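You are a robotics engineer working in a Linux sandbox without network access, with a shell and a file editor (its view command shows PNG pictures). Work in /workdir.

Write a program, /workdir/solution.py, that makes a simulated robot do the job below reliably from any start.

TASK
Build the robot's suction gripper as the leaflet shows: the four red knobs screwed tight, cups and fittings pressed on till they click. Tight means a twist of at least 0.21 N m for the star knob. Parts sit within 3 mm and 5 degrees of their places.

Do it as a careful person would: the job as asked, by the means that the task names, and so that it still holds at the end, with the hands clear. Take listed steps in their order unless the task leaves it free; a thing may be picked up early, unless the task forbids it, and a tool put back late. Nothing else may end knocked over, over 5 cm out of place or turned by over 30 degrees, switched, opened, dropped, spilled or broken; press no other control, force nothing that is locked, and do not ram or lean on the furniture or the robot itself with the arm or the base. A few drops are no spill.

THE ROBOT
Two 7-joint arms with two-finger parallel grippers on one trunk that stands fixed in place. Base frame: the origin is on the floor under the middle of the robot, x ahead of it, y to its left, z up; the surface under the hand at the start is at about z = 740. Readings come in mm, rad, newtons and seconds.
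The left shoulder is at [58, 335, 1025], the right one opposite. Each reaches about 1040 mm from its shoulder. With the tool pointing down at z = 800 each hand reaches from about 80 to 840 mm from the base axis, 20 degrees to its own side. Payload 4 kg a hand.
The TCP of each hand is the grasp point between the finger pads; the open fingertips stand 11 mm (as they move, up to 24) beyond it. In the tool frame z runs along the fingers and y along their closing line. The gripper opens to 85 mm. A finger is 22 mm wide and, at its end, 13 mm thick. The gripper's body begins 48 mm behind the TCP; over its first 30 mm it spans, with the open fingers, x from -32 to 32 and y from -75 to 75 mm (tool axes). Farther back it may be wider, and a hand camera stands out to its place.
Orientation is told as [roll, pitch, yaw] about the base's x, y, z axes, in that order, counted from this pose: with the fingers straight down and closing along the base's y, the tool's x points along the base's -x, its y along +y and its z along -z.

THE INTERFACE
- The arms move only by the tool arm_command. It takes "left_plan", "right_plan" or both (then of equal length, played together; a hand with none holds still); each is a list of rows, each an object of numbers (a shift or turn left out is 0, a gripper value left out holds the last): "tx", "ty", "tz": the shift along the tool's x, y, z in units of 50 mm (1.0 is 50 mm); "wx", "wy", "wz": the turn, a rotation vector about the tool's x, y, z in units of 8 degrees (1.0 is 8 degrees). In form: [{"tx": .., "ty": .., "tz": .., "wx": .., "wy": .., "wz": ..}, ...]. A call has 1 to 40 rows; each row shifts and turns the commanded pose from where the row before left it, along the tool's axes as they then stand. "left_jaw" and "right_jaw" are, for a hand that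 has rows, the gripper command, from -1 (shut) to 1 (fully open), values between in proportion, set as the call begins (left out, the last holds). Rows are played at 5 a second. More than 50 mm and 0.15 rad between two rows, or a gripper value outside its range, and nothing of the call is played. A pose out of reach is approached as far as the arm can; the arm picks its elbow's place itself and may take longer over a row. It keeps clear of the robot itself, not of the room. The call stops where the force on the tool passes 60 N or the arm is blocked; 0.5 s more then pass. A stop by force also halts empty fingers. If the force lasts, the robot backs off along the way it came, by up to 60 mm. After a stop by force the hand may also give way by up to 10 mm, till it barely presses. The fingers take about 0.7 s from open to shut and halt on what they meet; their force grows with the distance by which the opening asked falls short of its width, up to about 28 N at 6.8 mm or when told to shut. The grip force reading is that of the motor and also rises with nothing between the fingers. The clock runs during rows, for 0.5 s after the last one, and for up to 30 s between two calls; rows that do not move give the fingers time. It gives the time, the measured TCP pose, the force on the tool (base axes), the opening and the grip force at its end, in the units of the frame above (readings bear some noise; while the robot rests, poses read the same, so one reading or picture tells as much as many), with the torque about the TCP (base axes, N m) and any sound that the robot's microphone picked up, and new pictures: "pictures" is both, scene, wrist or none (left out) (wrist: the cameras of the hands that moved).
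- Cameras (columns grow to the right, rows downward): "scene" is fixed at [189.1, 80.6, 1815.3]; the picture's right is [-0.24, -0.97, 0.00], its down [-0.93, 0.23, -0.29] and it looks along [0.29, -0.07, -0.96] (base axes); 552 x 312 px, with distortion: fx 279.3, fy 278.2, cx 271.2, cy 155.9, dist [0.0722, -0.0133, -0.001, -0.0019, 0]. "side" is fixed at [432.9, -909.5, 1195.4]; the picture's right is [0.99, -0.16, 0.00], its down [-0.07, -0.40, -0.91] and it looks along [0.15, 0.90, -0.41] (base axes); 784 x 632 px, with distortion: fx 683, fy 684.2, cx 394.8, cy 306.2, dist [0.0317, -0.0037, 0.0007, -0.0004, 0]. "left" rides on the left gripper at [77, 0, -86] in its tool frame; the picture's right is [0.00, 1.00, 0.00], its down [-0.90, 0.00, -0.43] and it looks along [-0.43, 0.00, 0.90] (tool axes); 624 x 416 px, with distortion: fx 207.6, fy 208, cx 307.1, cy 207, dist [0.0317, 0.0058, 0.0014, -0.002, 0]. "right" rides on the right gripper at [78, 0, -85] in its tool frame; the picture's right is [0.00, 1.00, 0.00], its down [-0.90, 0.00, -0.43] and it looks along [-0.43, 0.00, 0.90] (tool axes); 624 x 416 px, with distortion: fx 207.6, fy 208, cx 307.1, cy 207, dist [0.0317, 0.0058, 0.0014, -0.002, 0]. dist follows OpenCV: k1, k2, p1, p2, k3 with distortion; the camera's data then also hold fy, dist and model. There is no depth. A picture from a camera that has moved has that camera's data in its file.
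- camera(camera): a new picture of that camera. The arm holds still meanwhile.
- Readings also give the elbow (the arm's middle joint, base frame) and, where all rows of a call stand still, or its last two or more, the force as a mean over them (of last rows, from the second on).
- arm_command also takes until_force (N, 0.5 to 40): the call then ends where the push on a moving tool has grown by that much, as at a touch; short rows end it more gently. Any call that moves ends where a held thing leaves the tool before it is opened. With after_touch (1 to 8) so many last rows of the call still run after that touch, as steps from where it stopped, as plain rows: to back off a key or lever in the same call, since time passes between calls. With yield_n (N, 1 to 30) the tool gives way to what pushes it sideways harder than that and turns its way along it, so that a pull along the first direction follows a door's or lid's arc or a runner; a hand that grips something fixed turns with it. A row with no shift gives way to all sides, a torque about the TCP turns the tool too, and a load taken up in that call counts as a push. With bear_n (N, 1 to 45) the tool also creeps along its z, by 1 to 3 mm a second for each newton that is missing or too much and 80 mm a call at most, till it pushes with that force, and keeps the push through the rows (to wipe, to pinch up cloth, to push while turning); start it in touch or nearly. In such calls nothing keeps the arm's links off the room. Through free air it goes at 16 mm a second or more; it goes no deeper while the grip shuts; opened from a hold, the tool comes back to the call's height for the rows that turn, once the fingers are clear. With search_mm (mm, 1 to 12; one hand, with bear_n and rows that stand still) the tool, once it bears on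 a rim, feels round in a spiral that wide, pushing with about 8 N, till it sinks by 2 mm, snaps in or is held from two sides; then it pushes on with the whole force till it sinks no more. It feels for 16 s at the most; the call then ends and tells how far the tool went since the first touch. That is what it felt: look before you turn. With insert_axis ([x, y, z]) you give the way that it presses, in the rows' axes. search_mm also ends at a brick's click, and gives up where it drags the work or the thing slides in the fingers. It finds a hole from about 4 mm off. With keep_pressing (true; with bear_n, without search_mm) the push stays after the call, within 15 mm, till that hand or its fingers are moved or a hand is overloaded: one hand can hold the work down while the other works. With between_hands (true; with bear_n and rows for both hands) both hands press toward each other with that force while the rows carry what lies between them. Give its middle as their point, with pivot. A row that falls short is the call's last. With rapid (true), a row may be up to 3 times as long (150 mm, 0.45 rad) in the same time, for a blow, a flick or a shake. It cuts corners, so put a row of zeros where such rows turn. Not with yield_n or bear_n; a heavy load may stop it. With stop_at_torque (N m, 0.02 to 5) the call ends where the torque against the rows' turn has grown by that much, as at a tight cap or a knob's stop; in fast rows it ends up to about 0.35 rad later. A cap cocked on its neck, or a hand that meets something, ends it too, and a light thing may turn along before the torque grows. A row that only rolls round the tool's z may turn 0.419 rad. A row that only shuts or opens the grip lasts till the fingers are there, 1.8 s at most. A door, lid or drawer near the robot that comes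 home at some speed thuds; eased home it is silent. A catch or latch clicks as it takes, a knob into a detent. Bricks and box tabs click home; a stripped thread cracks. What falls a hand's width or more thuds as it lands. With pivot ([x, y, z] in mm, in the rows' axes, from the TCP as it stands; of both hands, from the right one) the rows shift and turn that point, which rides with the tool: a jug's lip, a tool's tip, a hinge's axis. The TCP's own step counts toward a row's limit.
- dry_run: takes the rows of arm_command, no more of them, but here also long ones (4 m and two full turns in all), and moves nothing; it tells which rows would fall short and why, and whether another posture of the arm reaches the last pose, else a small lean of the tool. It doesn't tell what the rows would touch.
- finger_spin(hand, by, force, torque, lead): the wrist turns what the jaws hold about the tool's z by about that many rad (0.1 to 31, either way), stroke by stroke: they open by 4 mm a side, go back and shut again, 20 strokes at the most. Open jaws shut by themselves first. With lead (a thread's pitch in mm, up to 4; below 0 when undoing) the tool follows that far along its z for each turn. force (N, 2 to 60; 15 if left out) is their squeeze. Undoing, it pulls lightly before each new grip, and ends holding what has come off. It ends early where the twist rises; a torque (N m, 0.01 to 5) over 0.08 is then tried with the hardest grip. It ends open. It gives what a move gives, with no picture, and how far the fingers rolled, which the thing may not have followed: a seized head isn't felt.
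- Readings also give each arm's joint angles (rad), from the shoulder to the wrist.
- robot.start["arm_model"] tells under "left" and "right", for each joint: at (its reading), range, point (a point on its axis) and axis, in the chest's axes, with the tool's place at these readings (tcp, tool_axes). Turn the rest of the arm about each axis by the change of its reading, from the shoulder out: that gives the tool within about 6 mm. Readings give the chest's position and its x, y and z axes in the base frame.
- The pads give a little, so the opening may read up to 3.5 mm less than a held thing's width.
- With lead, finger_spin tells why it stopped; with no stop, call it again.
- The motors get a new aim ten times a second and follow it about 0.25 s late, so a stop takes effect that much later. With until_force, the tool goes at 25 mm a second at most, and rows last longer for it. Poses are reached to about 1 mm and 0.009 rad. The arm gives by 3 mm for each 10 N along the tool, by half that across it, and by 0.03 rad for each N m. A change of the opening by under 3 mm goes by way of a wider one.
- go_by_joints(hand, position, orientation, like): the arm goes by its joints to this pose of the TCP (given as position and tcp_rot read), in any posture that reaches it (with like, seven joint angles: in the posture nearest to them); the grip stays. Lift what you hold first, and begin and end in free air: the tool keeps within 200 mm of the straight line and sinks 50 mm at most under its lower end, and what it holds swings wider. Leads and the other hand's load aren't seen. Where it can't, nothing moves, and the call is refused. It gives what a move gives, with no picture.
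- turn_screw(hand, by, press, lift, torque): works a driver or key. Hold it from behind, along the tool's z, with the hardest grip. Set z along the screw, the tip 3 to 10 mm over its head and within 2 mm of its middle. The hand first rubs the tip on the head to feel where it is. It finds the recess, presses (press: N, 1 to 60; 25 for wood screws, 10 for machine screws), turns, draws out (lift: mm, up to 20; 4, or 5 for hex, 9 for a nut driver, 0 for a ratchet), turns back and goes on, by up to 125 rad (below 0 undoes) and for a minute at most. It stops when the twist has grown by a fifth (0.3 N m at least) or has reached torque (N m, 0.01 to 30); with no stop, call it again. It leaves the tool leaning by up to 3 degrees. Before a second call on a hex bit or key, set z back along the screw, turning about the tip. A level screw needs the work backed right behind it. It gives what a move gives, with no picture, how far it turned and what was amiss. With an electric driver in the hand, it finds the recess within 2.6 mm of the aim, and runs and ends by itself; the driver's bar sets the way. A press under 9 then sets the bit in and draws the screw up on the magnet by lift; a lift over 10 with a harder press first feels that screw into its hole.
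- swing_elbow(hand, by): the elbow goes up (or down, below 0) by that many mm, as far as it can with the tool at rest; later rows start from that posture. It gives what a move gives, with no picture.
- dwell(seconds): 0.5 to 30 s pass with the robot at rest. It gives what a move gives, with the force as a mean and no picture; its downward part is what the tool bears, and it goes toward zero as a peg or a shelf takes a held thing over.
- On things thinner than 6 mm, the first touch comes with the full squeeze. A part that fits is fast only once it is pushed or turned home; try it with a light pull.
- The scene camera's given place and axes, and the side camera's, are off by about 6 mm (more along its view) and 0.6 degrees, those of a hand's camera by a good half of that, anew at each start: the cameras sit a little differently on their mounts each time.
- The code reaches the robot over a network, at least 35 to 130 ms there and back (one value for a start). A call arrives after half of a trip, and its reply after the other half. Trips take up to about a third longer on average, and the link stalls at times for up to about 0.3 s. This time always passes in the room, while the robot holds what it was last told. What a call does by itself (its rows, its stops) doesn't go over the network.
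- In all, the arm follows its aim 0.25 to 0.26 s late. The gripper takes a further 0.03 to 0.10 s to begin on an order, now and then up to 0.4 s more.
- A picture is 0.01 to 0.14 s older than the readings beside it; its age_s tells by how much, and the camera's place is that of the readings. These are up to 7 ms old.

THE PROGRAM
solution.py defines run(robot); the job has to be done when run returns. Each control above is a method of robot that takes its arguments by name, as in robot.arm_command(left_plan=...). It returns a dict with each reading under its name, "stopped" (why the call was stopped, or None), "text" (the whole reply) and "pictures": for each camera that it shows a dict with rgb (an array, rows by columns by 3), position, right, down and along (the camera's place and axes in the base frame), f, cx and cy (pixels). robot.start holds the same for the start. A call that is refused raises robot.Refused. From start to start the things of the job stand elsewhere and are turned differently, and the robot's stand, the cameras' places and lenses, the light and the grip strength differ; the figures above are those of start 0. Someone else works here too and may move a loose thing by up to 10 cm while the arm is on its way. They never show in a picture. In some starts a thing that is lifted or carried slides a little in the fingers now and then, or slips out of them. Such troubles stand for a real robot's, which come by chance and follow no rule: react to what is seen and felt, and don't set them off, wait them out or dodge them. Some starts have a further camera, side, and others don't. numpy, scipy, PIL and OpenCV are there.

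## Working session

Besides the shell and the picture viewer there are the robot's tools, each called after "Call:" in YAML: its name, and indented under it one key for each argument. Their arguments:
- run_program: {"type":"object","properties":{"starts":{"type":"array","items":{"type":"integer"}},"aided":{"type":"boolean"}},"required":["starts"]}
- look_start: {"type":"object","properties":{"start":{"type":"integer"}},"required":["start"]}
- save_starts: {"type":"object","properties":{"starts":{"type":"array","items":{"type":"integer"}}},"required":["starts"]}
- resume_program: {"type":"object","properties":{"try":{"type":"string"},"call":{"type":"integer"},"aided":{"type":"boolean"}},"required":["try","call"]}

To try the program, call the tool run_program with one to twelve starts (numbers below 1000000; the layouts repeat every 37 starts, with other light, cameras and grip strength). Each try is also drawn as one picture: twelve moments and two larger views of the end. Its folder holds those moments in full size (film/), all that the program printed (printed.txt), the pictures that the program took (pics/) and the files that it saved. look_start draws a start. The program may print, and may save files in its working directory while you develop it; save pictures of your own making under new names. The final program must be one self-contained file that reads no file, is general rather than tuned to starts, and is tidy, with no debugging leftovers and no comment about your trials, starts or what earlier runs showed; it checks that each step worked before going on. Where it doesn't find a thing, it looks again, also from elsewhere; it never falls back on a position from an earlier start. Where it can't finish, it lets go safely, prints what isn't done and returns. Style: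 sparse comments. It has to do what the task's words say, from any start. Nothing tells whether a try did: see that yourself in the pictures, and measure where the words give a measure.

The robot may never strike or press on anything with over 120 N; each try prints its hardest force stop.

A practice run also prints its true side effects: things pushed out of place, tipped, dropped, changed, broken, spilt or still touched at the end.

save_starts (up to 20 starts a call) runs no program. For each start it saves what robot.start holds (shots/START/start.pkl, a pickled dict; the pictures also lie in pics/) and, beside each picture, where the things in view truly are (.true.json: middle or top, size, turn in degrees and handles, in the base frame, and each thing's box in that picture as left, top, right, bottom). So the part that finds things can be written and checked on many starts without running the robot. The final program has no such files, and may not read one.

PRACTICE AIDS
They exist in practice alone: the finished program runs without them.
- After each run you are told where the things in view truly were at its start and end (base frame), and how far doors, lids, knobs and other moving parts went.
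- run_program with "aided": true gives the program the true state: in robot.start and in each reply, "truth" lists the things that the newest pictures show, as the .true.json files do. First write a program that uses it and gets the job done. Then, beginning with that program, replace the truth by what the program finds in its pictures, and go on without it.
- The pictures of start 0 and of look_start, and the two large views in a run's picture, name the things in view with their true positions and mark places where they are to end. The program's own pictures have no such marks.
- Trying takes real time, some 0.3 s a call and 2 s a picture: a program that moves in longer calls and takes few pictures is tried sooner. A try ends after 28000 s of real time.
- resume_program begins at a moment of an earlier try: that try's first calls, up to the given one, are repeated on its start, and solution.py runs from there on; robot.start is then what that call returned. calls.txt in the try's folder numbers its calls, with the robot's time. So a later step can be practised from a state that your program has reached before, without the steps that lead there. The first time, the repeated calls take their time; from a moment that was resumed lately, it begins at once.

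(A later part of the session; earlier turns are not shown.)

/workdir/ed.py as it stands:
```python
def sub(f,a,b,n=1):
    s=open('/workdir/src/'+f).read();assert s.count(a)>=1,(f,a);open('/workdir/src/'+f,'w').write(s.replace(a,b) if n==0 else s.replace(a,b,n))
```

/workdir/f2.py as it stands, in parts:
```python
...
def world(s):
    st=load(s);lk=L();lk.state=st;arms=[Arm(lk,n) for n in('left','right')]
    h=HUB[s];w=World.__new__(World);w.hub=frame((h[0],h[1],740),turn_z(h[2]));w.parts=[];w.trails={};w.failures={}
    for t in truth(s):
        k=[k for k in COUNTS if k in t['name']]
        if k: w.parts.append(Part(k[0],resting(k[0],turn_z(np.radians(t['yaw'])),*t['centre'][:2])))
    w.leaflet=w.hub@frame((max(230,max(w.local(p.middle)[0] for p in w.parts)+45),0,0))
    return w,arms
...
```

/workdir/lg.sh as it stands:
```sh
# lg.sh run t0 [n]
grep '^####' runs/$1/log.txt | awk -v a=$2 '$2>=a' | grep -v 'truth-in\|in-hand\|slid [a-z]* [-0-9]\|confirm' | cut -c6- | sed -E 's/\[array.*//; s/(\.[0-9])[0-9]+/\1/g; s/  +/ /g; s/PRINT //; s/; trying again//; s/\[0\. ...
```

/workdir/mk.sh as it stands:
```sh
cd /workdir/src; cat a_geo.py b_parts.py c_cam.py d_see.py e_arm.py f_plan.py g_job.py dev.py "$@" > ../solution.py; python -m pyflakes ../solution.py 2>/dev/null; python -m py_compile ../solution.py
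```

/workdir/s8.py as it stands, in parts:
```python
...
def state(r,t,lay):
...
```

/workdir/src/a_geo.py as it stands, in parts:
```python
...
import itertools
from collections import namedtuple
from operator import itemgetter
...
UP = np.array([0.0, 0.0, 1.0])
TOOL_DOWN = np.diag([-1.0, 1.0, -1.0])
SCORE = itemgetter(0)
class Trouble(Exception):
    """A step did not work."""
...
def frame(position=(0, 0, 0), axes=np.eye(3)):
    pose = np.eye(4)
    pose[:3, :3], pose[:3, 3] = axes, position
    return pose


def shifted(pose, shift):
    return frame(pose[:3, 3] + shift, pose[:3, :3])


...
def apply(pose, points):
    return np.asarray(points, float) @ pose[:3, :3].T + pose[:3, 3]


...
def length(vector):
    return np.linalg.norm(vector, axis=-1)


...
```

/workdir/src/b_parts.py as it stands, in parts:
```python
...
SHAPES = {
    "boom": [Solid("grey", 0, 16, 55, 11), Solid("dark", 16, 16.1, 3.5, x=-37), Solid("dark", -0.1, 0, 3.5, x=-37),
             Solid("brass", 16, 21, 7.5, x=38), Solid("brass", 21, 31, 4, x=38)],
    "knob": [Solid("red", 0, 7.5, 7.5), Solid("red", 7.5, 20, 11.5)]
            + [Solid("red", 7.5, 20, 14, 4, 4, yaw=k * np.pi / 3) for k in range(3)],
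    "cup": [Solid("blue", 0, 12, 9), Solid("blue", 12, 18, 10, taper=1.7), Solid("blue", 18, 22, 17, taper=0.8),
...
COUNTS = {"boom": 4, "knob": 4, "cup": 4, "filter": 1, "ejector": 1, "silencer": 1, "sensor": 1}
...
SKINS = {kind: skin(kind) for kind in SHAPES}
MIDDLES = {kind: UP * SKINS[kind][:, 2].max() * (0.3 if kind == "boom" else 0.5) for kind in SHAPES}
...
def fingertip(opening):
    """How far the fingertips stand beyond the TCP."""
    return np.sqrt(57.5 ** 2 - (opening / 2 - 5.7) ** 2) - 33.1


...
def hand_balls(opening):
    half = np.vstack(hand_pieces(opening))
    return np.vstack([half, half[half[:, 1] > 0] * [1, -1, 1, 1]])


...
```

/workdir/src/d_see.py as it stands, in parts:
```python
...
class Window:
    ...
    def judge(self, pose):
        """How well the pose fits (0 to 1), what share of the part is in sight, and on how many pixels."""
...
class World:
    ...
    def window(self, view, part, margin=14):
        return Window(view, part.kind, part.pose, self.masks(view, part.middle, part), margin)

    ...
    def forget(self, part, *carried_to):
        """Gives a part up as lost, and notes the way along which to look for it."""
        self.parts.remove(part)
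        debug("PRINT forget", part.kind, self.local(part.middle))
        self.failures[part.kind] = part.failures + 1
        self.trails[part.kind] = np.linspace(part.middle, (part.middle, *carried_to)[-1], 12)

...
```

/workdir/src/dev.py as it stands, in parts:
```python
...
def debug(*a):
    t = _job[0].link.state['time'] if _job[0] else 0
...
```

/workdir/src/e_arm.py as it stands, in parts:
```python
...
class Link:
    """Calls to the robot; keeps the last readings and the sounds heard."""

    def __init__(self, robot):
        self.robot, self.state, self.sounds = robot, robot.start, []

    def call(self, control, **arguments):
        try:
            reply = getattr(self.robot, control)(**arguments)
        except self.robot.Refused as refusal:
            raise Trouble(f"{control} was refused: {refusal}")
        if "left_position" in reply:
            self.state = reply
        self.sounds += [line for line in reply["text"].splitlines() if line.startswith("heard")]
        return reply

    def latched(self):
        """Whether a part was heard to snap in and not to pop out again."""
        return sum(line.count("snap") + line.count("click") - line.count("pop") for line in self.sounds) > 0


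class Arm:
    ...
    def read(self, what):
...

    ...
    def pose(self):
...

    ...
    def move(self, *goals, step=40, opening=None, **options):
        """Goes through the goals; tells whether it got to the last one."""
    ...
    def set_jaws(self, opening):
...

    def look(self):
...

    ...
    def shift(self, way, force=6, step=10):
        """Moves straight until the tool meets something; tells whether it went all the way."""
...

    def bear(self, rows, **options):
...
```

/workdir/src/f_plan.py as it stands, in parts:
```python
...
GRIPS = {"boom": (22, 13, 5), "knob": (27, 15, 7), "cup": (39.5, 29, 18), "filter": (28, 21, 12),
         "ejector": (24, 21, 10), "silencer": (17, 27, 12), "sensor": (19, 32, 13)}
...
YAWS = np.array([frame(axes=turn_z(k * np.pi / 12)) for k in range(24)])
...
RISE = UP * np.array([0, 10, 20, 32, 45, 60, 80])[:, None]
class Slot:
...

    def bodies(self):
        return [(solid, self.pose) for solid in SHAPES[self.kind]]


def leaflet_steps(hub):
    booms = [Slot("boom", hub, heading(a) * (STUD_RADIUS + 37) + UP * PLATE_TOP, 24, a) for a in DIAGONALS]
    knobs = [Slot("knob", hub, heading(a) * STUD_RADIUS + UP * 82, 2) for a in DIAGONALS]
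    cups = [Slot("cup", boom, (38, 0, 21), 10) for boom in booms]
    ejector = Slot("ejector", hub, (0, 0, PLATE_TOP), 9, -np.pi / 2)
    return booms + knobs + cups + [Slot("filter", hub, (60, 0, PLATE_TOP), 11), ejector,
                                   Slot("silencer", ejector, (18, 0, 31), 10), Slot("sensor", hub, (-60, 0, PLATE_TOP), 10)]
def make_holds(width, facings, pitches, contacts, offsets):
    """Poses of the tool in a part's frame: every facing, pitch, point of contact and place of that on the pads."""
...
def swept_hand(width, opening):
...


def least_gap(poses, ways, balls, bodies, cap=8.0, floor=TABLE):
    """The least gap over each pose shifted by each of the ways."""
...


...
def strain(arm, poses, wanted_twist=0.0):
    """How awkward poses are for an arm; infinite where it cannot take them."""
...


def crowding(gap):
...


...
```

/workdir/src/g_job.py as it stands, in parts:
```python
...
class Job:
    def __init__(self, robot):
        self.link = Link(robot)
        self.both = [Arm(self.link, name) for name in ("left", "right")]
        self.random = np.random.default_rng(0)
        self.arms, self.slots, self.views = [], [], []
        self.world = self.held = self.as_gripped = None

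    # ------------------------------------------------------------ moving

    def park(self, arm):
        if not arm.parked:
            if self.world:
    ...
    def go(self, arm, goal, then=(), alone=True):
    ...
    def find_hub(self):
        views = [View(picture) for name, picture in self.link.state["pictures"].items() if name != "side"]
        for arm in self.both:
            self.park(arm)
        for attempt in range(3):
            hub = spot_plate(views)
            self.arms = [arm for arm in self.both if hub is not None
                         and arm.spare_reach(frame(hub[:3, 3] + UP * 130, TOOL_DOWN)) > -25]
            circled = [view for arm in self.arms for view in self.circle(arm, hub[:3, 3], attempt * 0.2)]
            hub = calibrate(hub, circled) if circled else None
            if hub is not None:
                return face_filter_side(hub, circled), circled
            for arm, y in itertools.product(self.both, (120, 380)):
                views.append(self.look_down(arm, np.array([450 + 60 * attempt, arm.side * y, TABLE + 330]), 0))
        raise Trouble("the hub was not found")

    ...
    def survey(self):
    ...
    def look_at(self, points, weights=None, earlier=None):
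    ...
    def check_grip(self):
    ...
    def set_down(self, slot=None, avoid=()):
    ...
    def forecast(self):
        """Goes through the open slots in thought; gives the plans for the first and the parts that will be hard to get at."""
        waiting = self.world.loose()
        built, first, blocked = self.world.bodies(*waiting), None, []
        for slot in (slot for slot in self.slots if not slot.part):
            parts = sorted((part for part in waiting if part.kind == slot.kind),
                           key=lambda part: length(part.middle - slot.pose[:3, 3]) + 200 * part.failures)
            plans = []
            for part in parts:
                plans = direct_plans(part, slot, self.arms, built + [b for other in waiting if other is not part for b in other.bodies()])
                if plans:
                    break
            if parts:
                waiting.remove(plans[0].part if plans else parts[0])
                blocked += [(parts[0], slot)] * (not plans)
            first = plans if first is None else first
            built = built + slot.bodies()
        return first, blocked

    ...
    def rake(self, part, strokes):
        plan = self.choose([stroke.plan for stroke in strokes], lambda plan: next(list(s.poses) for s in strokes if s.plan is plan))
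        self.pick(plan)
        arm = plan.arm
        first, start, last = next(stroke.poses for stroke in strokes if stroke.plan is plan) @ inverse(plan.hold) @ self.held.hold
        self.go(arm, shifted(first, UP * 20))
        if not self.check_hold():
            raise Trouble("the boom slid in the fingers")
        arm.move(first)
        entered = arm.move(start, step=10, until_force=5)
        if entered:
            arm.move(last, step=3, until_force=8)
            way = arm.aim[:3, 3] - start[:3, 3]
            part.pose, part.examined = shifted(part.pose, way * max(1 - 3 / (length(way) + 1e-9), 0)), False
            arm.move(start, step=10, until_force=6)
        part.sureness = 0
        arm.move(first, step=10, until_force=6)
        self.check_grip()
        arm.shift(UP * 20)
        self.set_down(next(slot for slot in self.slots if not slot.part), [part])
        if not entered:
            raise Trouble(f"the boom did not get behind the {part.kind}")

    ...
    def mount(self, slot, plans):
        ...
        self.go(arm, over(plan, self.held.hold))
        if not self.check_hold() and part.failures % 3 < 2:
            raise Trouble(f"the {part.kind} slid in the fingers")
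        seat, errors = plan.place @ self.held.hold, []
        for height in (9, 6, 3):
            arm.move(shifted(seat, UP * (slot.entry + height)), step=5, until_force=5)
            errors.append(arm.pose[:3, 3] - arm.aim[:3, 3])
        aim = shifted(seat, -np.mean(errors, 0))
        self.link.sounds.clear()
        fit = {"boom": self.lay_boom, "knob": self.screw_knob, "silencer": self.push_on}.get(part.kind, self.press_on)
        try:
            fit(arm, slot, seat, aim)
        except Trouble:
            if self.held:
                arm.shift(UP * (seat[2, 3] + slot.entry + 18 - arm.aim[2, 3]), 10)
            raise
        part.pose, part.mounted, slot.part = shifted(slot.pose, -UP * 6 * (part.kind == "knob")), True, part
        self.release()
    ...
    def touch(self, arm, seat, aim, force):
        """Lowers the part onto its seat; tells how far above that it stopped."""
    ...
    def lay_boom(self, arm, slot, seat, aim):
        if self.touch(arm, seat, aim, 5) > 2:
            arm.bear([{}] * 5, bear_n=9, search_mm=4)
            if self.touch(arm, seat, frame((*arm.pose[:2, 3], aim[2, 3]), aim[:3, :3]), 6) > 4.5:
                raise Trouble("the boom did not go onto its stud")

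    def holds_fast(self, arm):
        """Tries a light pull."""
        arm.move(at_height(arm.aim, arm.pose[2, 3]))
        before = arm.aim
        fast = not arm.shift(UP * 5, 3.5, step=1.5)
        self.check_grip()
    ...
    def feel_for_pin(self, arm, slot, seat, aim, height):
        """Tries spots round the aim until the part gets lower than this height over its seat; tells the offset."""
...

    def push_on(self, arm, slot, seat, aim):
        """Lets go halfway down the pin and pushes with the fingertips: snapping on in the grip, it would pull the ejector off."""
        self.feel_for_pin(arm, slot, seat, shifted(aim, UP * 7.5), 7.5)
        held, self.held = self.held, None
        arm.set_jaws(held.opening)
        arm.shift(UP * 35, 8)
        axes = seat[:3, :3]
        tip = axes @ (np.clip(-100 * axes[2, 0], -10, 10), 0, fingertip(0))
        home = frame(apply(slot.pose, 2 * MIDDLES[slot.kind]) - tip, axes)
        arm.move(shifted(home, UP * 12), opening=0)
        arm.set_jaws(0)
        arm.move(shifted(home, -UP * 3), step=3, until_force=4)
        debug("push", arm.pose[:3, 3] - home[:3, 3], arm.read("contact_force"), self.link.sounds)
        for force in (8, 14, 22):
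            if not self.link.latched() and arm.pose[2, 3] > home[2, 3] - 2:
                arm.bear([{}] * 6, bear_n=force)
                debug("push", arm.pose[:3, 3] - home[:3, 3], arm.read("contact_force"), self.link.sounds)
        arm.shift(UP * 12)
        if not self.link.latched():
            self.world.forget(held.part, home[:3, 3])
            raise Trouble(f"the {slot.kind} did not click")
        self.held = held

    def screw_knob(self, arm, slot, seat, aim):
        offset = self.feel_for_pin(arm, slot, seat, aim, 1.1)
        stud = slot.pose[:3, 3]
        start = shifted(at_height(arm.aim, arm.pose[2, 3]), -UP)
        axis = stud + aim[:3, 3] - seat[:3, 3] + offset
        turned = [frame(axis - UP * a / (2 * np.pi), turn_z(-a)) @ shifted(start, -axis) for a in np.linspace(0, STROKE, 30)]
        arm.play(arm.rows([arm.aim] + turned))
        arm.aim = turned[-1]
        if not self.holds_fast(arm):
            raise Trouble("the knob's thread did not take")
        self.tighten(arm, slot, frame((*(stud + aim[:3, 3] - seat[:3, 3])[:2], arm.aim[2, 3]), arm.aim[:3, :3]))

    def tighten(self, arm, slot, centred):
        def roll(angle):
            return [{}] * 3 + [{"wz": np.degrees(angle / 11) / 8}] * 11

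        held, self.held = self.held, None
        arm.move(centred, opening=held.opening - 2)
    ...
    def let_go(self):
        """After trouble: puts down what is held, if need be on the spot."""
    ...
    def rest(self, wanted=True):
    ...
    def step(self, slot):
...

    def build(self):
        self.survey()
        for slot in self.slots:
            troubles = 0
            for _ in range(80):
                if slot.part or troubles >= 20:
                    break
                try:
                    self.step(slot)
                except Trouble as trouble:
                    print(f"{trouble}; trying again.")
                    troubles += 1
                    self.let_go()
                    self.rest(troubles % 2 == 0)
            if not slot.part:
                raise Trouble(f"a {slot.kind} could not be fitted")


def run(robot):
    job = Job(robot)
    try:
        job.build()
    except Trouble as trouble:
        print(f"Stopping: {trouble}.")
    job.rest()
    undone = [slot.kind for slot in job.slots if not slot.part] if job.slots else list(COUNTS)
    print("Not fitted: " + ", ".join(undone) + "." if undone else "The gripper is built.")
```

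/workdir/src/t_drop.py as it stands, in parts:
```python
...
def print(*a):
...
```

```bash
cd /workdir; cp -r src src_bak3; python - <<'EOF'
from ed import sub
sub('e_arm.py', '''    """Calls to the robot; keeps the last readings and the sounds heard."""

    def __init__(self, robot):
        self.robot, self.state, self.sounds = robot, robot.start, []
''', '''    """Calls to the robot; keeps the last readings and counts the parts heard to snap in and to pop out."""

    def __init__(self, robot):
        self.robot, self.state = robot, robot.start
        self.snaps = self.pops = 0
''')
sub('e_arm.py', '''        self.sounds += [line for line in reply["text"].splitlines() if line.startswith("heard")]
        return reply

    def latched(self):
        """Whether a part was heard to snap in and not to pop out again."""
        return sum(line.count("snap") + line.count("click") - line.count("pop") for line in self.sounds) > 0
''', '''        heard = " ".join(line for line in reply["text"].splitlines() if line.startswith("heard"))
        self.snaps += heard.count("snap") + heard.count("click")
        self.pops += heard.count("pop")
        return reply
''')
sub('g_job.py', '''        self.link.sounds.clear()
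        fit =''', '''        fit =''')
sub('g_job.py', '''        for attempt in range(3):
            view = self.look_at(apply(part.pose, SKINS[part.kind][::5]) + UP * 10) if attempt else self.look(arm)
            match, share, _ = self.world.window(view, part).judge(part.pose)
            debug("mounted", part.kind, "%.2f %.2f" % (match, share))
            if match > 0.5 or share < 0.2 and not attempt:
                return
''', '''        self.check_fitted(slot, self.look(arm))

    def check_fitted(self, slot, view=None):
        part = slot.part
        for attempt in range(view is None, 3):
            view = self.look_at(apply(part.pose, SKINS[part.kind][::5]) + UP * 10) if attempt else view
            match, share, _ = self.world.window(view, part).judge(part.pose)
            debug("mounted", part.kind, "%.2f %.2f" % (match, share))
            if match > 0.5 or share < 0.2 and not attempt:
                return
''')
sub('g_job.py', '''        self.touch(arm, seat, aim, 5)
        for force in (16, 24, 35):
            on_pin = arm.pose[2, 3] - seat[2, 3] < slot.entry - 3
            if self.link.latched() or not on_pin and force > 16:
                break
            arm.bear([{}] * 6, bear_n=force) if on_pin else arm.bear([{}] * 6, bear_n=22, search_mm=4)
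            self.check_grip()
            debug("press", arm.pose[:3, 3] - seat[:3, 3], self.link.sounds)
        if not self.link.latched():
''', '''        snaps = self.link.snaps
        self.touch(arm, seat, aim, 5)
        for force in (16, 24, 35):
            on_pin = arm.pose[2, 3] - seat[2, 3] < slot.entry - 3
            if self.link.snaps > snaps or not on_pin and force > 16:
                break
            arm.bear([{}] * 6, **(dict(bear_n=force) if on_pin else dict(bear_n=22, search_mm=4)))
            self.check_grip()
            debug("press", arm.pose[:3, 3] - seat[:3, 3], self.link.snaps - snaps)
        if self.link.snaps == snaps:
''')
import re
s=open('src/g_job.py').read()
a=s.index('    def push_on('); b=s.index('    def screw_knob(')
s=s[:a]+'''    def push_on(self, arm, slot, seat, aim):
        """Lets go halfway down the pin and pushes with the fingertips: snapping on in the grip, it would pull the ejector off."""
        snaps = self.link.snaps
        self.feel_for_pin(arm, slot, seat, shifted(aim, UP * 7.5), 7.5)
        held, self.held = self.held, None
        arm.set_jaws(held.opening)
        arm.shift(UP * 35, 8)
        if self.link.snaps == snaps and not self.push_home(arm, slot.push_pose(seat[:3, :3])):
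            self.world.forget(held.part, slot.pose[:3, 3])
            raise Trouble(f"the {slot.kind} did not click")
        self.held = held

    def push_home(self, arm, home):
        """Presses on a part with the shut fingertips; tells whether it clicked."""
        snaps = self.link.snaps
        arm.move(shifted(home, UP * 12), opening=0)
        arm.set_jaws(0)
        arm.move(shifted(home, -UP * 3), step=3, until_force=4)
        debug("push", arm.pose[:3, 3] - home[:3, 3], arm.read("contact_force"), self.link.snaps - snaps)
        for force in (8, 14, 22):
            if self.link.snaps == snaps and arm.pose[2, 3] > home[2, 3] - 2:
                arm.bear([{}] * 6, bear_n=force)
                debug("push", arm.pose[:3, 3] - home[:3, 3], arm.read("contact_force"), self.link.snaps - snaps)
        arm.shift(UP * 12)
        return self.link.snaps > snaps

    def unlatched(self):
        """The slots whose parts may have popped off, those nearest to a hand first."""
        pressed = [slot for slot in self.slots if slot.part and slot.kind not in ("boom", "knob")]
        if self.link.snaps - self.link.pops >= len(pressed):
            return []
        return sorted(pressed, key=lambda slot: min(length(slot.pose[:3, 3] - arm.pose[:3, 3]) for arm in self.arms))

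    def press_again(self):
        for slot in self.unlatched():
            self.check_fitted(slot)
            homes = np.array([slot.push_pose(yaw[:3, :3] @ TOOL_DOWN) for yaw in YAWS])
            room = crowding(least_gap(homes, RISE, hand_balls(0), self.world.bodies(slot.part)))
            choices = [(cost + arm.parked, arm, home) for arm in self.arms for cost, home in zip(strain(arm, homes) + room, homes)]
            cost, arm, home = min(choices, key=SCORE)
            if np.isfinite(cost):
                self.go(arm, shifted(home, UP * 45), [home])
                arm.set_jaws(0)
                self.push_home(arm, home)
                arm.shift(UP * 35)
            if not self.unlatched():
                return
        self.doubts += 1
        self.link.pops -= 1

'''+s[b:]
a=s.index('    def build(self):'); b=s.index('def run(robot)')
s=s[:a]+'''    def build(self):
        self.survey()
        steps, troubles = Counter(), Counter()
        while self.open_slots() or self.unlatched():
            slot = (self.open_slots() + [None])[0]
            steps[slot] += 1
            if steps[slot] > 80 or troubles[slot] >= 20:
                raise Trouble("too many attempts have failed")
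            try:
                self.press_again() if self.unlatched() else self.step(slot)
            except Trouble as trouble:
                print(f"{trouble}; trying again.")
                troubles[slot] += 1
                self.let_go()
                self.rest(troubles[slot] % 2 == 0)


'''+s[b:]
s=s.replace('''        for slot in (slot for slot in self.slots if not slot.part):''','''        for slot in self.open_slots():''')
s=s.replace('''self.set_down(next(slot for slot in self.slots if not slot.part), [part])''','''self.set_down(self.open_slots()[0], [part])''')
s=s.replace('''        self.world = self.held = self.as_gripped = None
''','''        self.world = self.held = self.as_gripped = None
        self.doubts = 0

    def open_slots(self):
        return [slot for slot in self.slots if not slot.part]
''')
s=s.replace('''    undone = [slot.kind for slot in job.slots if not slot.part] if job.slots else list(COUNTS)
''','''    undone = [slot.kind for slot in job.open_slots()] if job.slots else list(COUNTS)
    if job.doubts or job.unlatched():
        print("A part was heard to pop off and was not heard to click in again.")
''')
open('src/g_job.py','w').write(s)
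sub('a_geo.py','from collections import namedtuple','from collections import Counter, namedtuple')
sub('f_plan.py','''    def bodies(self):
        return [(solid, self.pose) for solid in SHAPES[self.kind]]


def leaflet_steps''','''    def bodies(self):
        return [(solid, self.pose) for solid in SHAPES[self.kind]]

    def push_pose(self, axes):
        """The pose of the tool with these axes whose shut fingertips rest on the fitted part."""
        top = apply(self.pose, (-14, 0, 31) if self.kind == "ejector" else 2 * MIDDLES[self.kind])
        return frame(top - axes @ (np.clip(-100 * axes[2, 0], -10, 10), 0, fingertip(0)), axes)


def leaflet_steps''')
EOF
grep -n "sounds\|latched()" src/[a-g]_*.py; cat > src/t_pop.py <<'EOF'
def _build2(self):
    self.survey = lambda: None
    Job.survey(self); self.slots = self.slots[12:]
    _build0(self)
    out = []
    for slot in [self.slots[2], self.slots[0], self.slots[3]]:
        w, h, d = GRIPS[slot.kind]
        holds = make_holds(w, YAWS, [0], [(0, 0, h)], [(0, d)])
        c = [(strain(a, slot.pose @ hh) + crowding(least_gap(slot.pose @ hh, RISE, swept_hand(w, w + 14), self.world.bodies(slot.part))[0]), a, hh) for a in self.arms for hh in holds]
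        _, arm, hold = min(c, key=SCORE); seat = slot.pose @ hold
        self.go(arm, shifted(seat, UP * 50)); arm.set_jaws(w + 14); arm.move(seat, step=10); arm.set_jaws(0)
        p = self.link.pops
        for k in range(1, 9):
            arm.move(shifted(seat, UP * 1.5 * k))
            if self.link.pops > p: break
        arm.move(shifted(seat, UP * 2)); arm.set_jaws(w + 14); arm.shift(UP * 50)
        out.append(f"{slot.kind} {self.link.snaps}/{self.link.pops} t{self.link.state['time']:.0f}")
        _build0(self)
        out.append(f"-> {self.link.snaps}/{self.link.pops} d{self.doubts} t{self.link.state['time']:.0f}")
    print(' | '.join(out))
_build0 = Job.build
Job.build = _build2
EOF
sh mk.sh t_pop.py
```

```text
src/g_job.py:442:        for slot in self.unlatched():
src/g_job.py:453:            if not self.unlatched():
src/g_job.py:541:        while self.open_slots() or self.unlatched():
src/g_job.py:547:                self.press_again() if self.unlatched() else self.step(slot)
src/g_job.py:563:    if job.doubts or job.unlatched():
```

Call:
run_program:
  starts: [156,160,162]
  aided: true

```text
start 156: the program ran to its end; ended at 507 s after 314 calls; force stops 0; side effects: none; picture: runs/028_start156/film.png
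truly, at the start (base frame, mm): gripper boom middle [494.0, 301.0, 755.0], turned 48.0 degrees; gripper boom middle [634.0, 319.0, 755.0], turned 3.0 degrees; gripper boom middle [732.0, 230.0, 755.0], turned -123.0 degrees; gripper boom middle [705.0, 427.0, 755.0], turned -51.0 degrees; star knob middle [474.0, -5.0, 750.0], turned 26.0 degrees; bellows cup middle [442.0, -201.0, 755.0], turned -158.0 degrees; star knob middle [602.0, 206.0, 750.0], turned 176.0 degrees; bellows cup middle [683.0, -470.0, 755.0], turned -145.0 degrees; star knob middle [396.0, 188.0, 750.0], turned -81.0 degrees; bellows cup middle [592.0, -221.0, 755.0], turned 23.0 degrees; star knob middle [558.0, 136.0, 750.0], turned 49.0 degrees; bellows cup middle [435.0, -115.0, 755.0], turned 172.0 degrees; vacuum filter middle [680.0, -373.0, 761.0], turned 30.0 degrees; vacuum ejector middle [409.0, -337.0, 760.0], turned -163.0 degrees; exhaust silencer middle [626.0, -126.0, 759.0], turned 135.0 degrees; panel sensor middle [536.0, -354.0, 763.0], turned -83.0 degrees
truly, at the end (base frame, mm): gripper boom middle [494.0, 301.0, 755.0], turned 48.0 degrees; gripper boom middle [634.0, 319.0, 755.0], turned 3.0 degrees; gripper boom middle [732.0, 230.0, 755.0], turned -123.0 degrees; gripper boom middle [705.0, 427.0, 755.0], turned -51.0 degrees; star knob middle [474.0, -5.0, 750.0], turned 26.0 degrees; bellows cup middle [442.0, -201.0, 755.0], turned -158.0 degrees; star knob middle [602.0, 206.0, 750.0], turned 176.0 degrees; bellows cup middle [683.0, -470.0, 755.0], turned -145.0 degrees; star knob middle [396.0, 188.0, 750.0], turned -81.0 degrees; bellows cup middle [592.0, -221.0, 755.0], turned 23.0 degrees; star knob middle [558.0, 136.0, 750.0], turned 49.0 degrees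; bellows cup middle [435.0, -115.0, 755.0], turned 172.0 degrees; vacuum filter middle [620.0, 0.0, 821.0], turned 76.0 degrees; vacuum ejector middle [560.0, 0.0, 821.0], turned -89.0 degrees; exhaust silencer middle [560.0, -18.0, 851.0], turned 104.0 degrees; panel sensor middle [500.0, 0.0, 824.0], turned -35.0 degrees
the silencer slid in the fingers; trying again.
silencer 4/1 t326 | -> 5/1 d0 t361 | filter 5/2 t376 | -> 7/3 d0 t430 | sensor 7/4 t450 | -> 9/5 d0 t501
The gripper is built.
real 627 sim 507 cpu 55

start 160: the program ran to its end; ended at 486 s after 280 calls; force stops 0; side effects: none; picture: runs/028_start160/film.png
truly, at the start (base frame, mm): gripper boom middle [630.0, 108.0, 755.0], turned -51.0 degrees; gripper boom middle [515.0, 68.0, 755.0], turned -36.0 degrees; gripper boom middle [512.0, 294.0, 755.0], turned -132.0 degrees; gripper boom middle [676.0, 242.0, 755.0], turned -53.0 degrees; star knob middle [424.0, 286.0, 750.0], turned -155.0 degrees; bellows cup middle [637.0, -253.0, 755.0], turned -24.0 degrees; star knob middle [534.0, 181.0, 750.0], turned 78.0 degrees; bellows cup middle [747.0, -135.0, 755.0], turned -37.0 degrees; star knob middle [761.0, 230.0, 750.0], turned 68.0 degrees; bellows cup middle [435.0, -52.0, 755.0], turned 130.0 degrees; star knob middle [399.0, 131.0, 750.0], turned -13.0 degrees; bellows cup middle [751.0, 28.0, 755.0], turned 46.0 degrees; vacuum filter middle [620.0, -194.0, 761.0], turned -99.0 degrees; vacuum ejector middle [465.0, -265.0, 760.0], turned -163.0 degrees; exhaust silencer middle [747.0, -312.0, 759.0], turned -48.0 degrees; panel sensor middle [419.0, -423.0, 763.0], turned 79.0 degrees
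truly, at the end (base frame, mm): gripper boom middle [630.0, 108.0, 755.0], turned -51.0 degrees; gripper boom middle [515.0, 68.0, 755.0], turned -36.0 degrees; gripper boom middle [512.0, 294.0, 755.0], turned -132.0 degrees; gripper boom middle [676.0, 242.0, 755.0], turned -53.0 degrees; star knob middle [424.0, 286.0, 750.0], turned -155.0 degrees; bellows cup middle [637.0, -253.0, 755.0], turned -24.0 degrees; star knob middle [534.0, 181.0, 750.0], turned 78.0 degrees; bellows cup middle [747.0, -135.0, 755.0], turned -37.0 degrees; star knob middle [761.0, 230.0, 750.0], turned 68.0 degrees; bellows cup middle [435.0, -52.0, 755.0], turned 130.0 degrees; star knob middle [399.0, 131.0, 750.0], turned -13.0 degrees; bellows cup middle [751.0, 28.0, 755.0], turned 46.0 degrees; vacuum filter middle [620.0, -50.0, 821.0], turned -115.0 degrees; vacuum ejector middle [560.0, -50.0, 821.0], turned -89.0 degrees; exhaust silencer middle [560.0, -68.0, 851.0], turned -18.0 degrees; panel sensor middle [500.0, -50.0, 824.0], turned 126.0 degrees
the ejector is not as it was; trying again.
silencer 4/1 t286 | -> 5/1 d0 t327 | filter 5/2 t342 | -> 7/3 d0 t403 | sensor 7/4 t417 | -> 9/5 d0 t480
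The gripper is built.
real 599 sim 485 cpu 49

start 162: the program ran to its end; ended at 529 s after 312 calls; force stops 0; side effects: none; picture: runs/028_start162/film.png
truly, at the start (base frame, mm): gripper boom middle [474.0, 255.0, 755.0], turned 83.0 degrees; gripper boom middle [379.0, 160.0, 755.0], turned 160.0 degrees; gripper boom middle [579.0, 361.0, 755.0], turned -85.0 degrees; gripper boom middle [571.0, 221.0, 755.0], turned -90.0 degrees; star knob middle [311.0, 36.0, 750.0], turned -177.0 degrees; bellows cup middle [403.0, 23.0, 755.0], turned 50.0 degrees; star knob middle [502.0, 123.0, 750.0], turned -84.0 degrees; bellows cup middle [467.0, -124.0, 755.0], turned -72.0 degrees; star knob middle [664.0, 156.0, 750.0], turned -125.0 degrees; bellows cup middle [707.0, 28.0, 755.0], turned 114.0 degrees; star knob middle [385.0, 345.0, 750.0], turned 174.0 degrees; bellows cup middle [618.0, 94.0, 755.0], turned 0.0 degrees; vacuum filter middle [395.0, -58.0, 761.0], turned -5.0 degrees; vacuum ejector middle [585.0, -330.0, 760.0], turned 16.0 degrees; exhaust silencer middle [404.0, 97.0, 759.0], turned 164.0 degrees; panel sensor middle [549.0, -174.0, 763.0], turned 25.0 degrees
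truly, at the end (base frame, mm): gripper boom middle [474.0, 255.0, 755.0], turned 83.0 degrees; gripper boom middle [379.0, 160.0, 755.0], turned 160.0 degrees; gripper boom middle [579.0, 361.0, 755.0], turned -85.0 degrees; gripper boom middle [571.0, 221.0, 755.0], turned -90.0 degrees; star knob middle [311.0, 36.0, 750.0], turned -177.0 degrees; bellows cup middle [403.0, 23.0, 755.0], turned 50.0 degrees; star knob middle [502.0, 123.0, 750.0], turned -84.0 degrees; bellows cup middle [467.0, -124.0, 755.0], turned -72.0 degrees; star knob middle [664.0, 156.0, 750.0], turned -125.0 degrees; bellows cup middle [707.0, 28.0, 755.0], turned 114.0 degrees; star knob middle [385.0, 345.0, 750.0], turned 174.0 degrees; bellows cup middle [618.0, 94.0, 755.0], turned 0.0 degrees; vacuum filter middle [570.0, 0.0, 821.0], turned 131.0 degrees; vacuum ejector middle [510.0, 0.0, 821.0], turned -90.0 degrees; exhaust silencer middle [510.0, -18.0, 851.0], turned 148.0 degrees; panel sensor middle [450.0, 0.0, 824.0], turned 40.0 degrees
the ejector is not as it was; trying again.
the ejector slid in the fingers; trying again.
silencer 4/1 t339 | -> 5/1 d0 t377 | filter 5/2 t392 | -> 7/3 d0 t447 | sensor 7/4 t469 | -> 9/5 d0 t523
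The gripper is built.
real 650 sim 528 cpu 52
```

```bash
cd /workdir; sh lg.sh 028_start160 286 40; grep -B1 "heard: pop" runs/028_start160/log.txt | cut -c1-170 | grep -v '^--'
```

```text
290 mounted silencer 0.6 0.0
298 push [1.1 0.5 1.9] [-0.3 -0.3 1.4] 0
300 push [0.5 0.4 0.7] [-1.6 1.7 7.7] 0
302 push [0.5 0.4 0.6] [-3.6 1.6 13.5] 0
303 push [0.7 0.0 0.6] [-3.9 2.5 21.3] 0
314 mounted ejector 0.8 0.9
324 push [0.4 1.2 0.7] [0. -0.3 0.5] 1
347 mounted silencer 0.9 0.7
355 push [0.3 0.2 0.7] [0.6 -0.1 0.] 0
357 push [0.3 -0.1 0.5] [-0.6 0.3 8.3] 0
359 push [0.5 -0.5 0.7] [-1.7 1.7 13.7] 0
361 push [1.1 -1.0 0.7] [-3.8 3.1 21.9] 0
371 mounted filter 0.7 0.1
381 push [0.4 0.2 -0.3] [0.1 0.5 1.4] 1
390 mounted ejector 0.8 0.9
400 push [-1.1 -0.3 0.7] [0. -0.7 0.3] 1
423 mounted silencer 0.1 0.2
430 mounted silencer 0.8 0.5
439 push [-0.6 -0.5 0.9] [0. 1.1 0.6] 0
441 push [-0.3 -1.0 0.7] [-1.4 1. 8.3] 0
443 push [-0.1 -0.9 0.7] [-2.3 1.6 15.3] 0
445 push [-0.1 -1.2 0.6] [-3.2 2.5 20.8] 0
452 mounted sensor 0.8 1.0
459 push [1.5 0.4 -0.3] [0.5 -0.1 0.1] 1
468 mounted ejector 0.8 0.9
477 push [0.1 0.8 0.8] [1.1 0.3 -0.4] 1
480 silencer 4/1 t286 | -> 5/1 d0 t327 | filter 5/2 t342 | -> 7/3 d0 t403 | sensor 7/4 t417 | -> 9/5 d0 t480
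485 The gripper is built.
485 real 599 sim 485 cpu 49
281.3 arm_co l n1 {} p[561.5, -68.3, 874.2] r[0.004, -0.005, 2.365] F[-2.1, -1.7, -0.3] Tz0.0 w16.9 j[0.5, 1.0, -0.5, 0.9, 0.4, 1.3, -0.1] v33
    | heard: pop
337.8 arm_co l n1 {} p[621.1, -50.5, 840.2] r[0.007, 0.002, 2.363] F[0.1, -2.9, 0.6] Tz-0.02 w27.8 j[0.5, 1.1, -0.4, 0.7, 0.4, 1.4, 0.0] v35
    | heard: pop
357.1 arm_co l n6 {'bear_n': 8} p[560.4, -68.2, 893.7] r[0.0, 0.003, 2.358] F[-0.6, 0.3, 8.3] Tz0.0 w0.0 j[0.5, 1.0, -0.5, 0.9, 0.4, 1.4, -0.1] v36
    | heard: pop
411.9 arm_co l n1 {} p[500.1, -50.5, 845.0] r[-0.002, 0.004, 2.367] F[1.8, -0.3, -0.2] Tz0.0 w17.7 j[0.5, 0.9, -0.5, 1.3, 0.4, 1.1, -0.2] v38
    | heard: pop
441.3 arm_co l n6 {'bear_n': 8} p[559.8, -69.1, 893.9] r[-0.003, 0.005, 2.358] F[-1.4, 1.0, 8.3] Tz-0.01 w0.0 j[0.5, 1.0, -0.5, 0.9, 0.4, 1.4, -0.1] v40
    | heard: pop
```

```bash
cd /workdir; python - <<'EOF'
from ed import sub
sub('g_job.py','''        for slot in self.unlatched():
            self.check_fitted(slot)''','''        """Presses on the fitted parts until all are latched; a push on the silencer can pop the ejector under it."""
        slots = sorted(self.unlatched(), key=lambda slot: slot.kind == "silencer")
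        for slot in slots + [slot.base for slot in slots if slot.kind == "silencer"]:
            self.check_fitted(slot)''')
sub('g_job.py','''        self.doubts += 1
        self.link.pops -= 1
''','''        self.doubts += 1
''')
sub('g_job.py','''self.link.snaps - self.link.pops >= len(pressed)''','''self.link.snaps - self.link.pops + self.doubts >= len(pressed)''')
EOF
sh mk.sh
```

```text
(no output)
```

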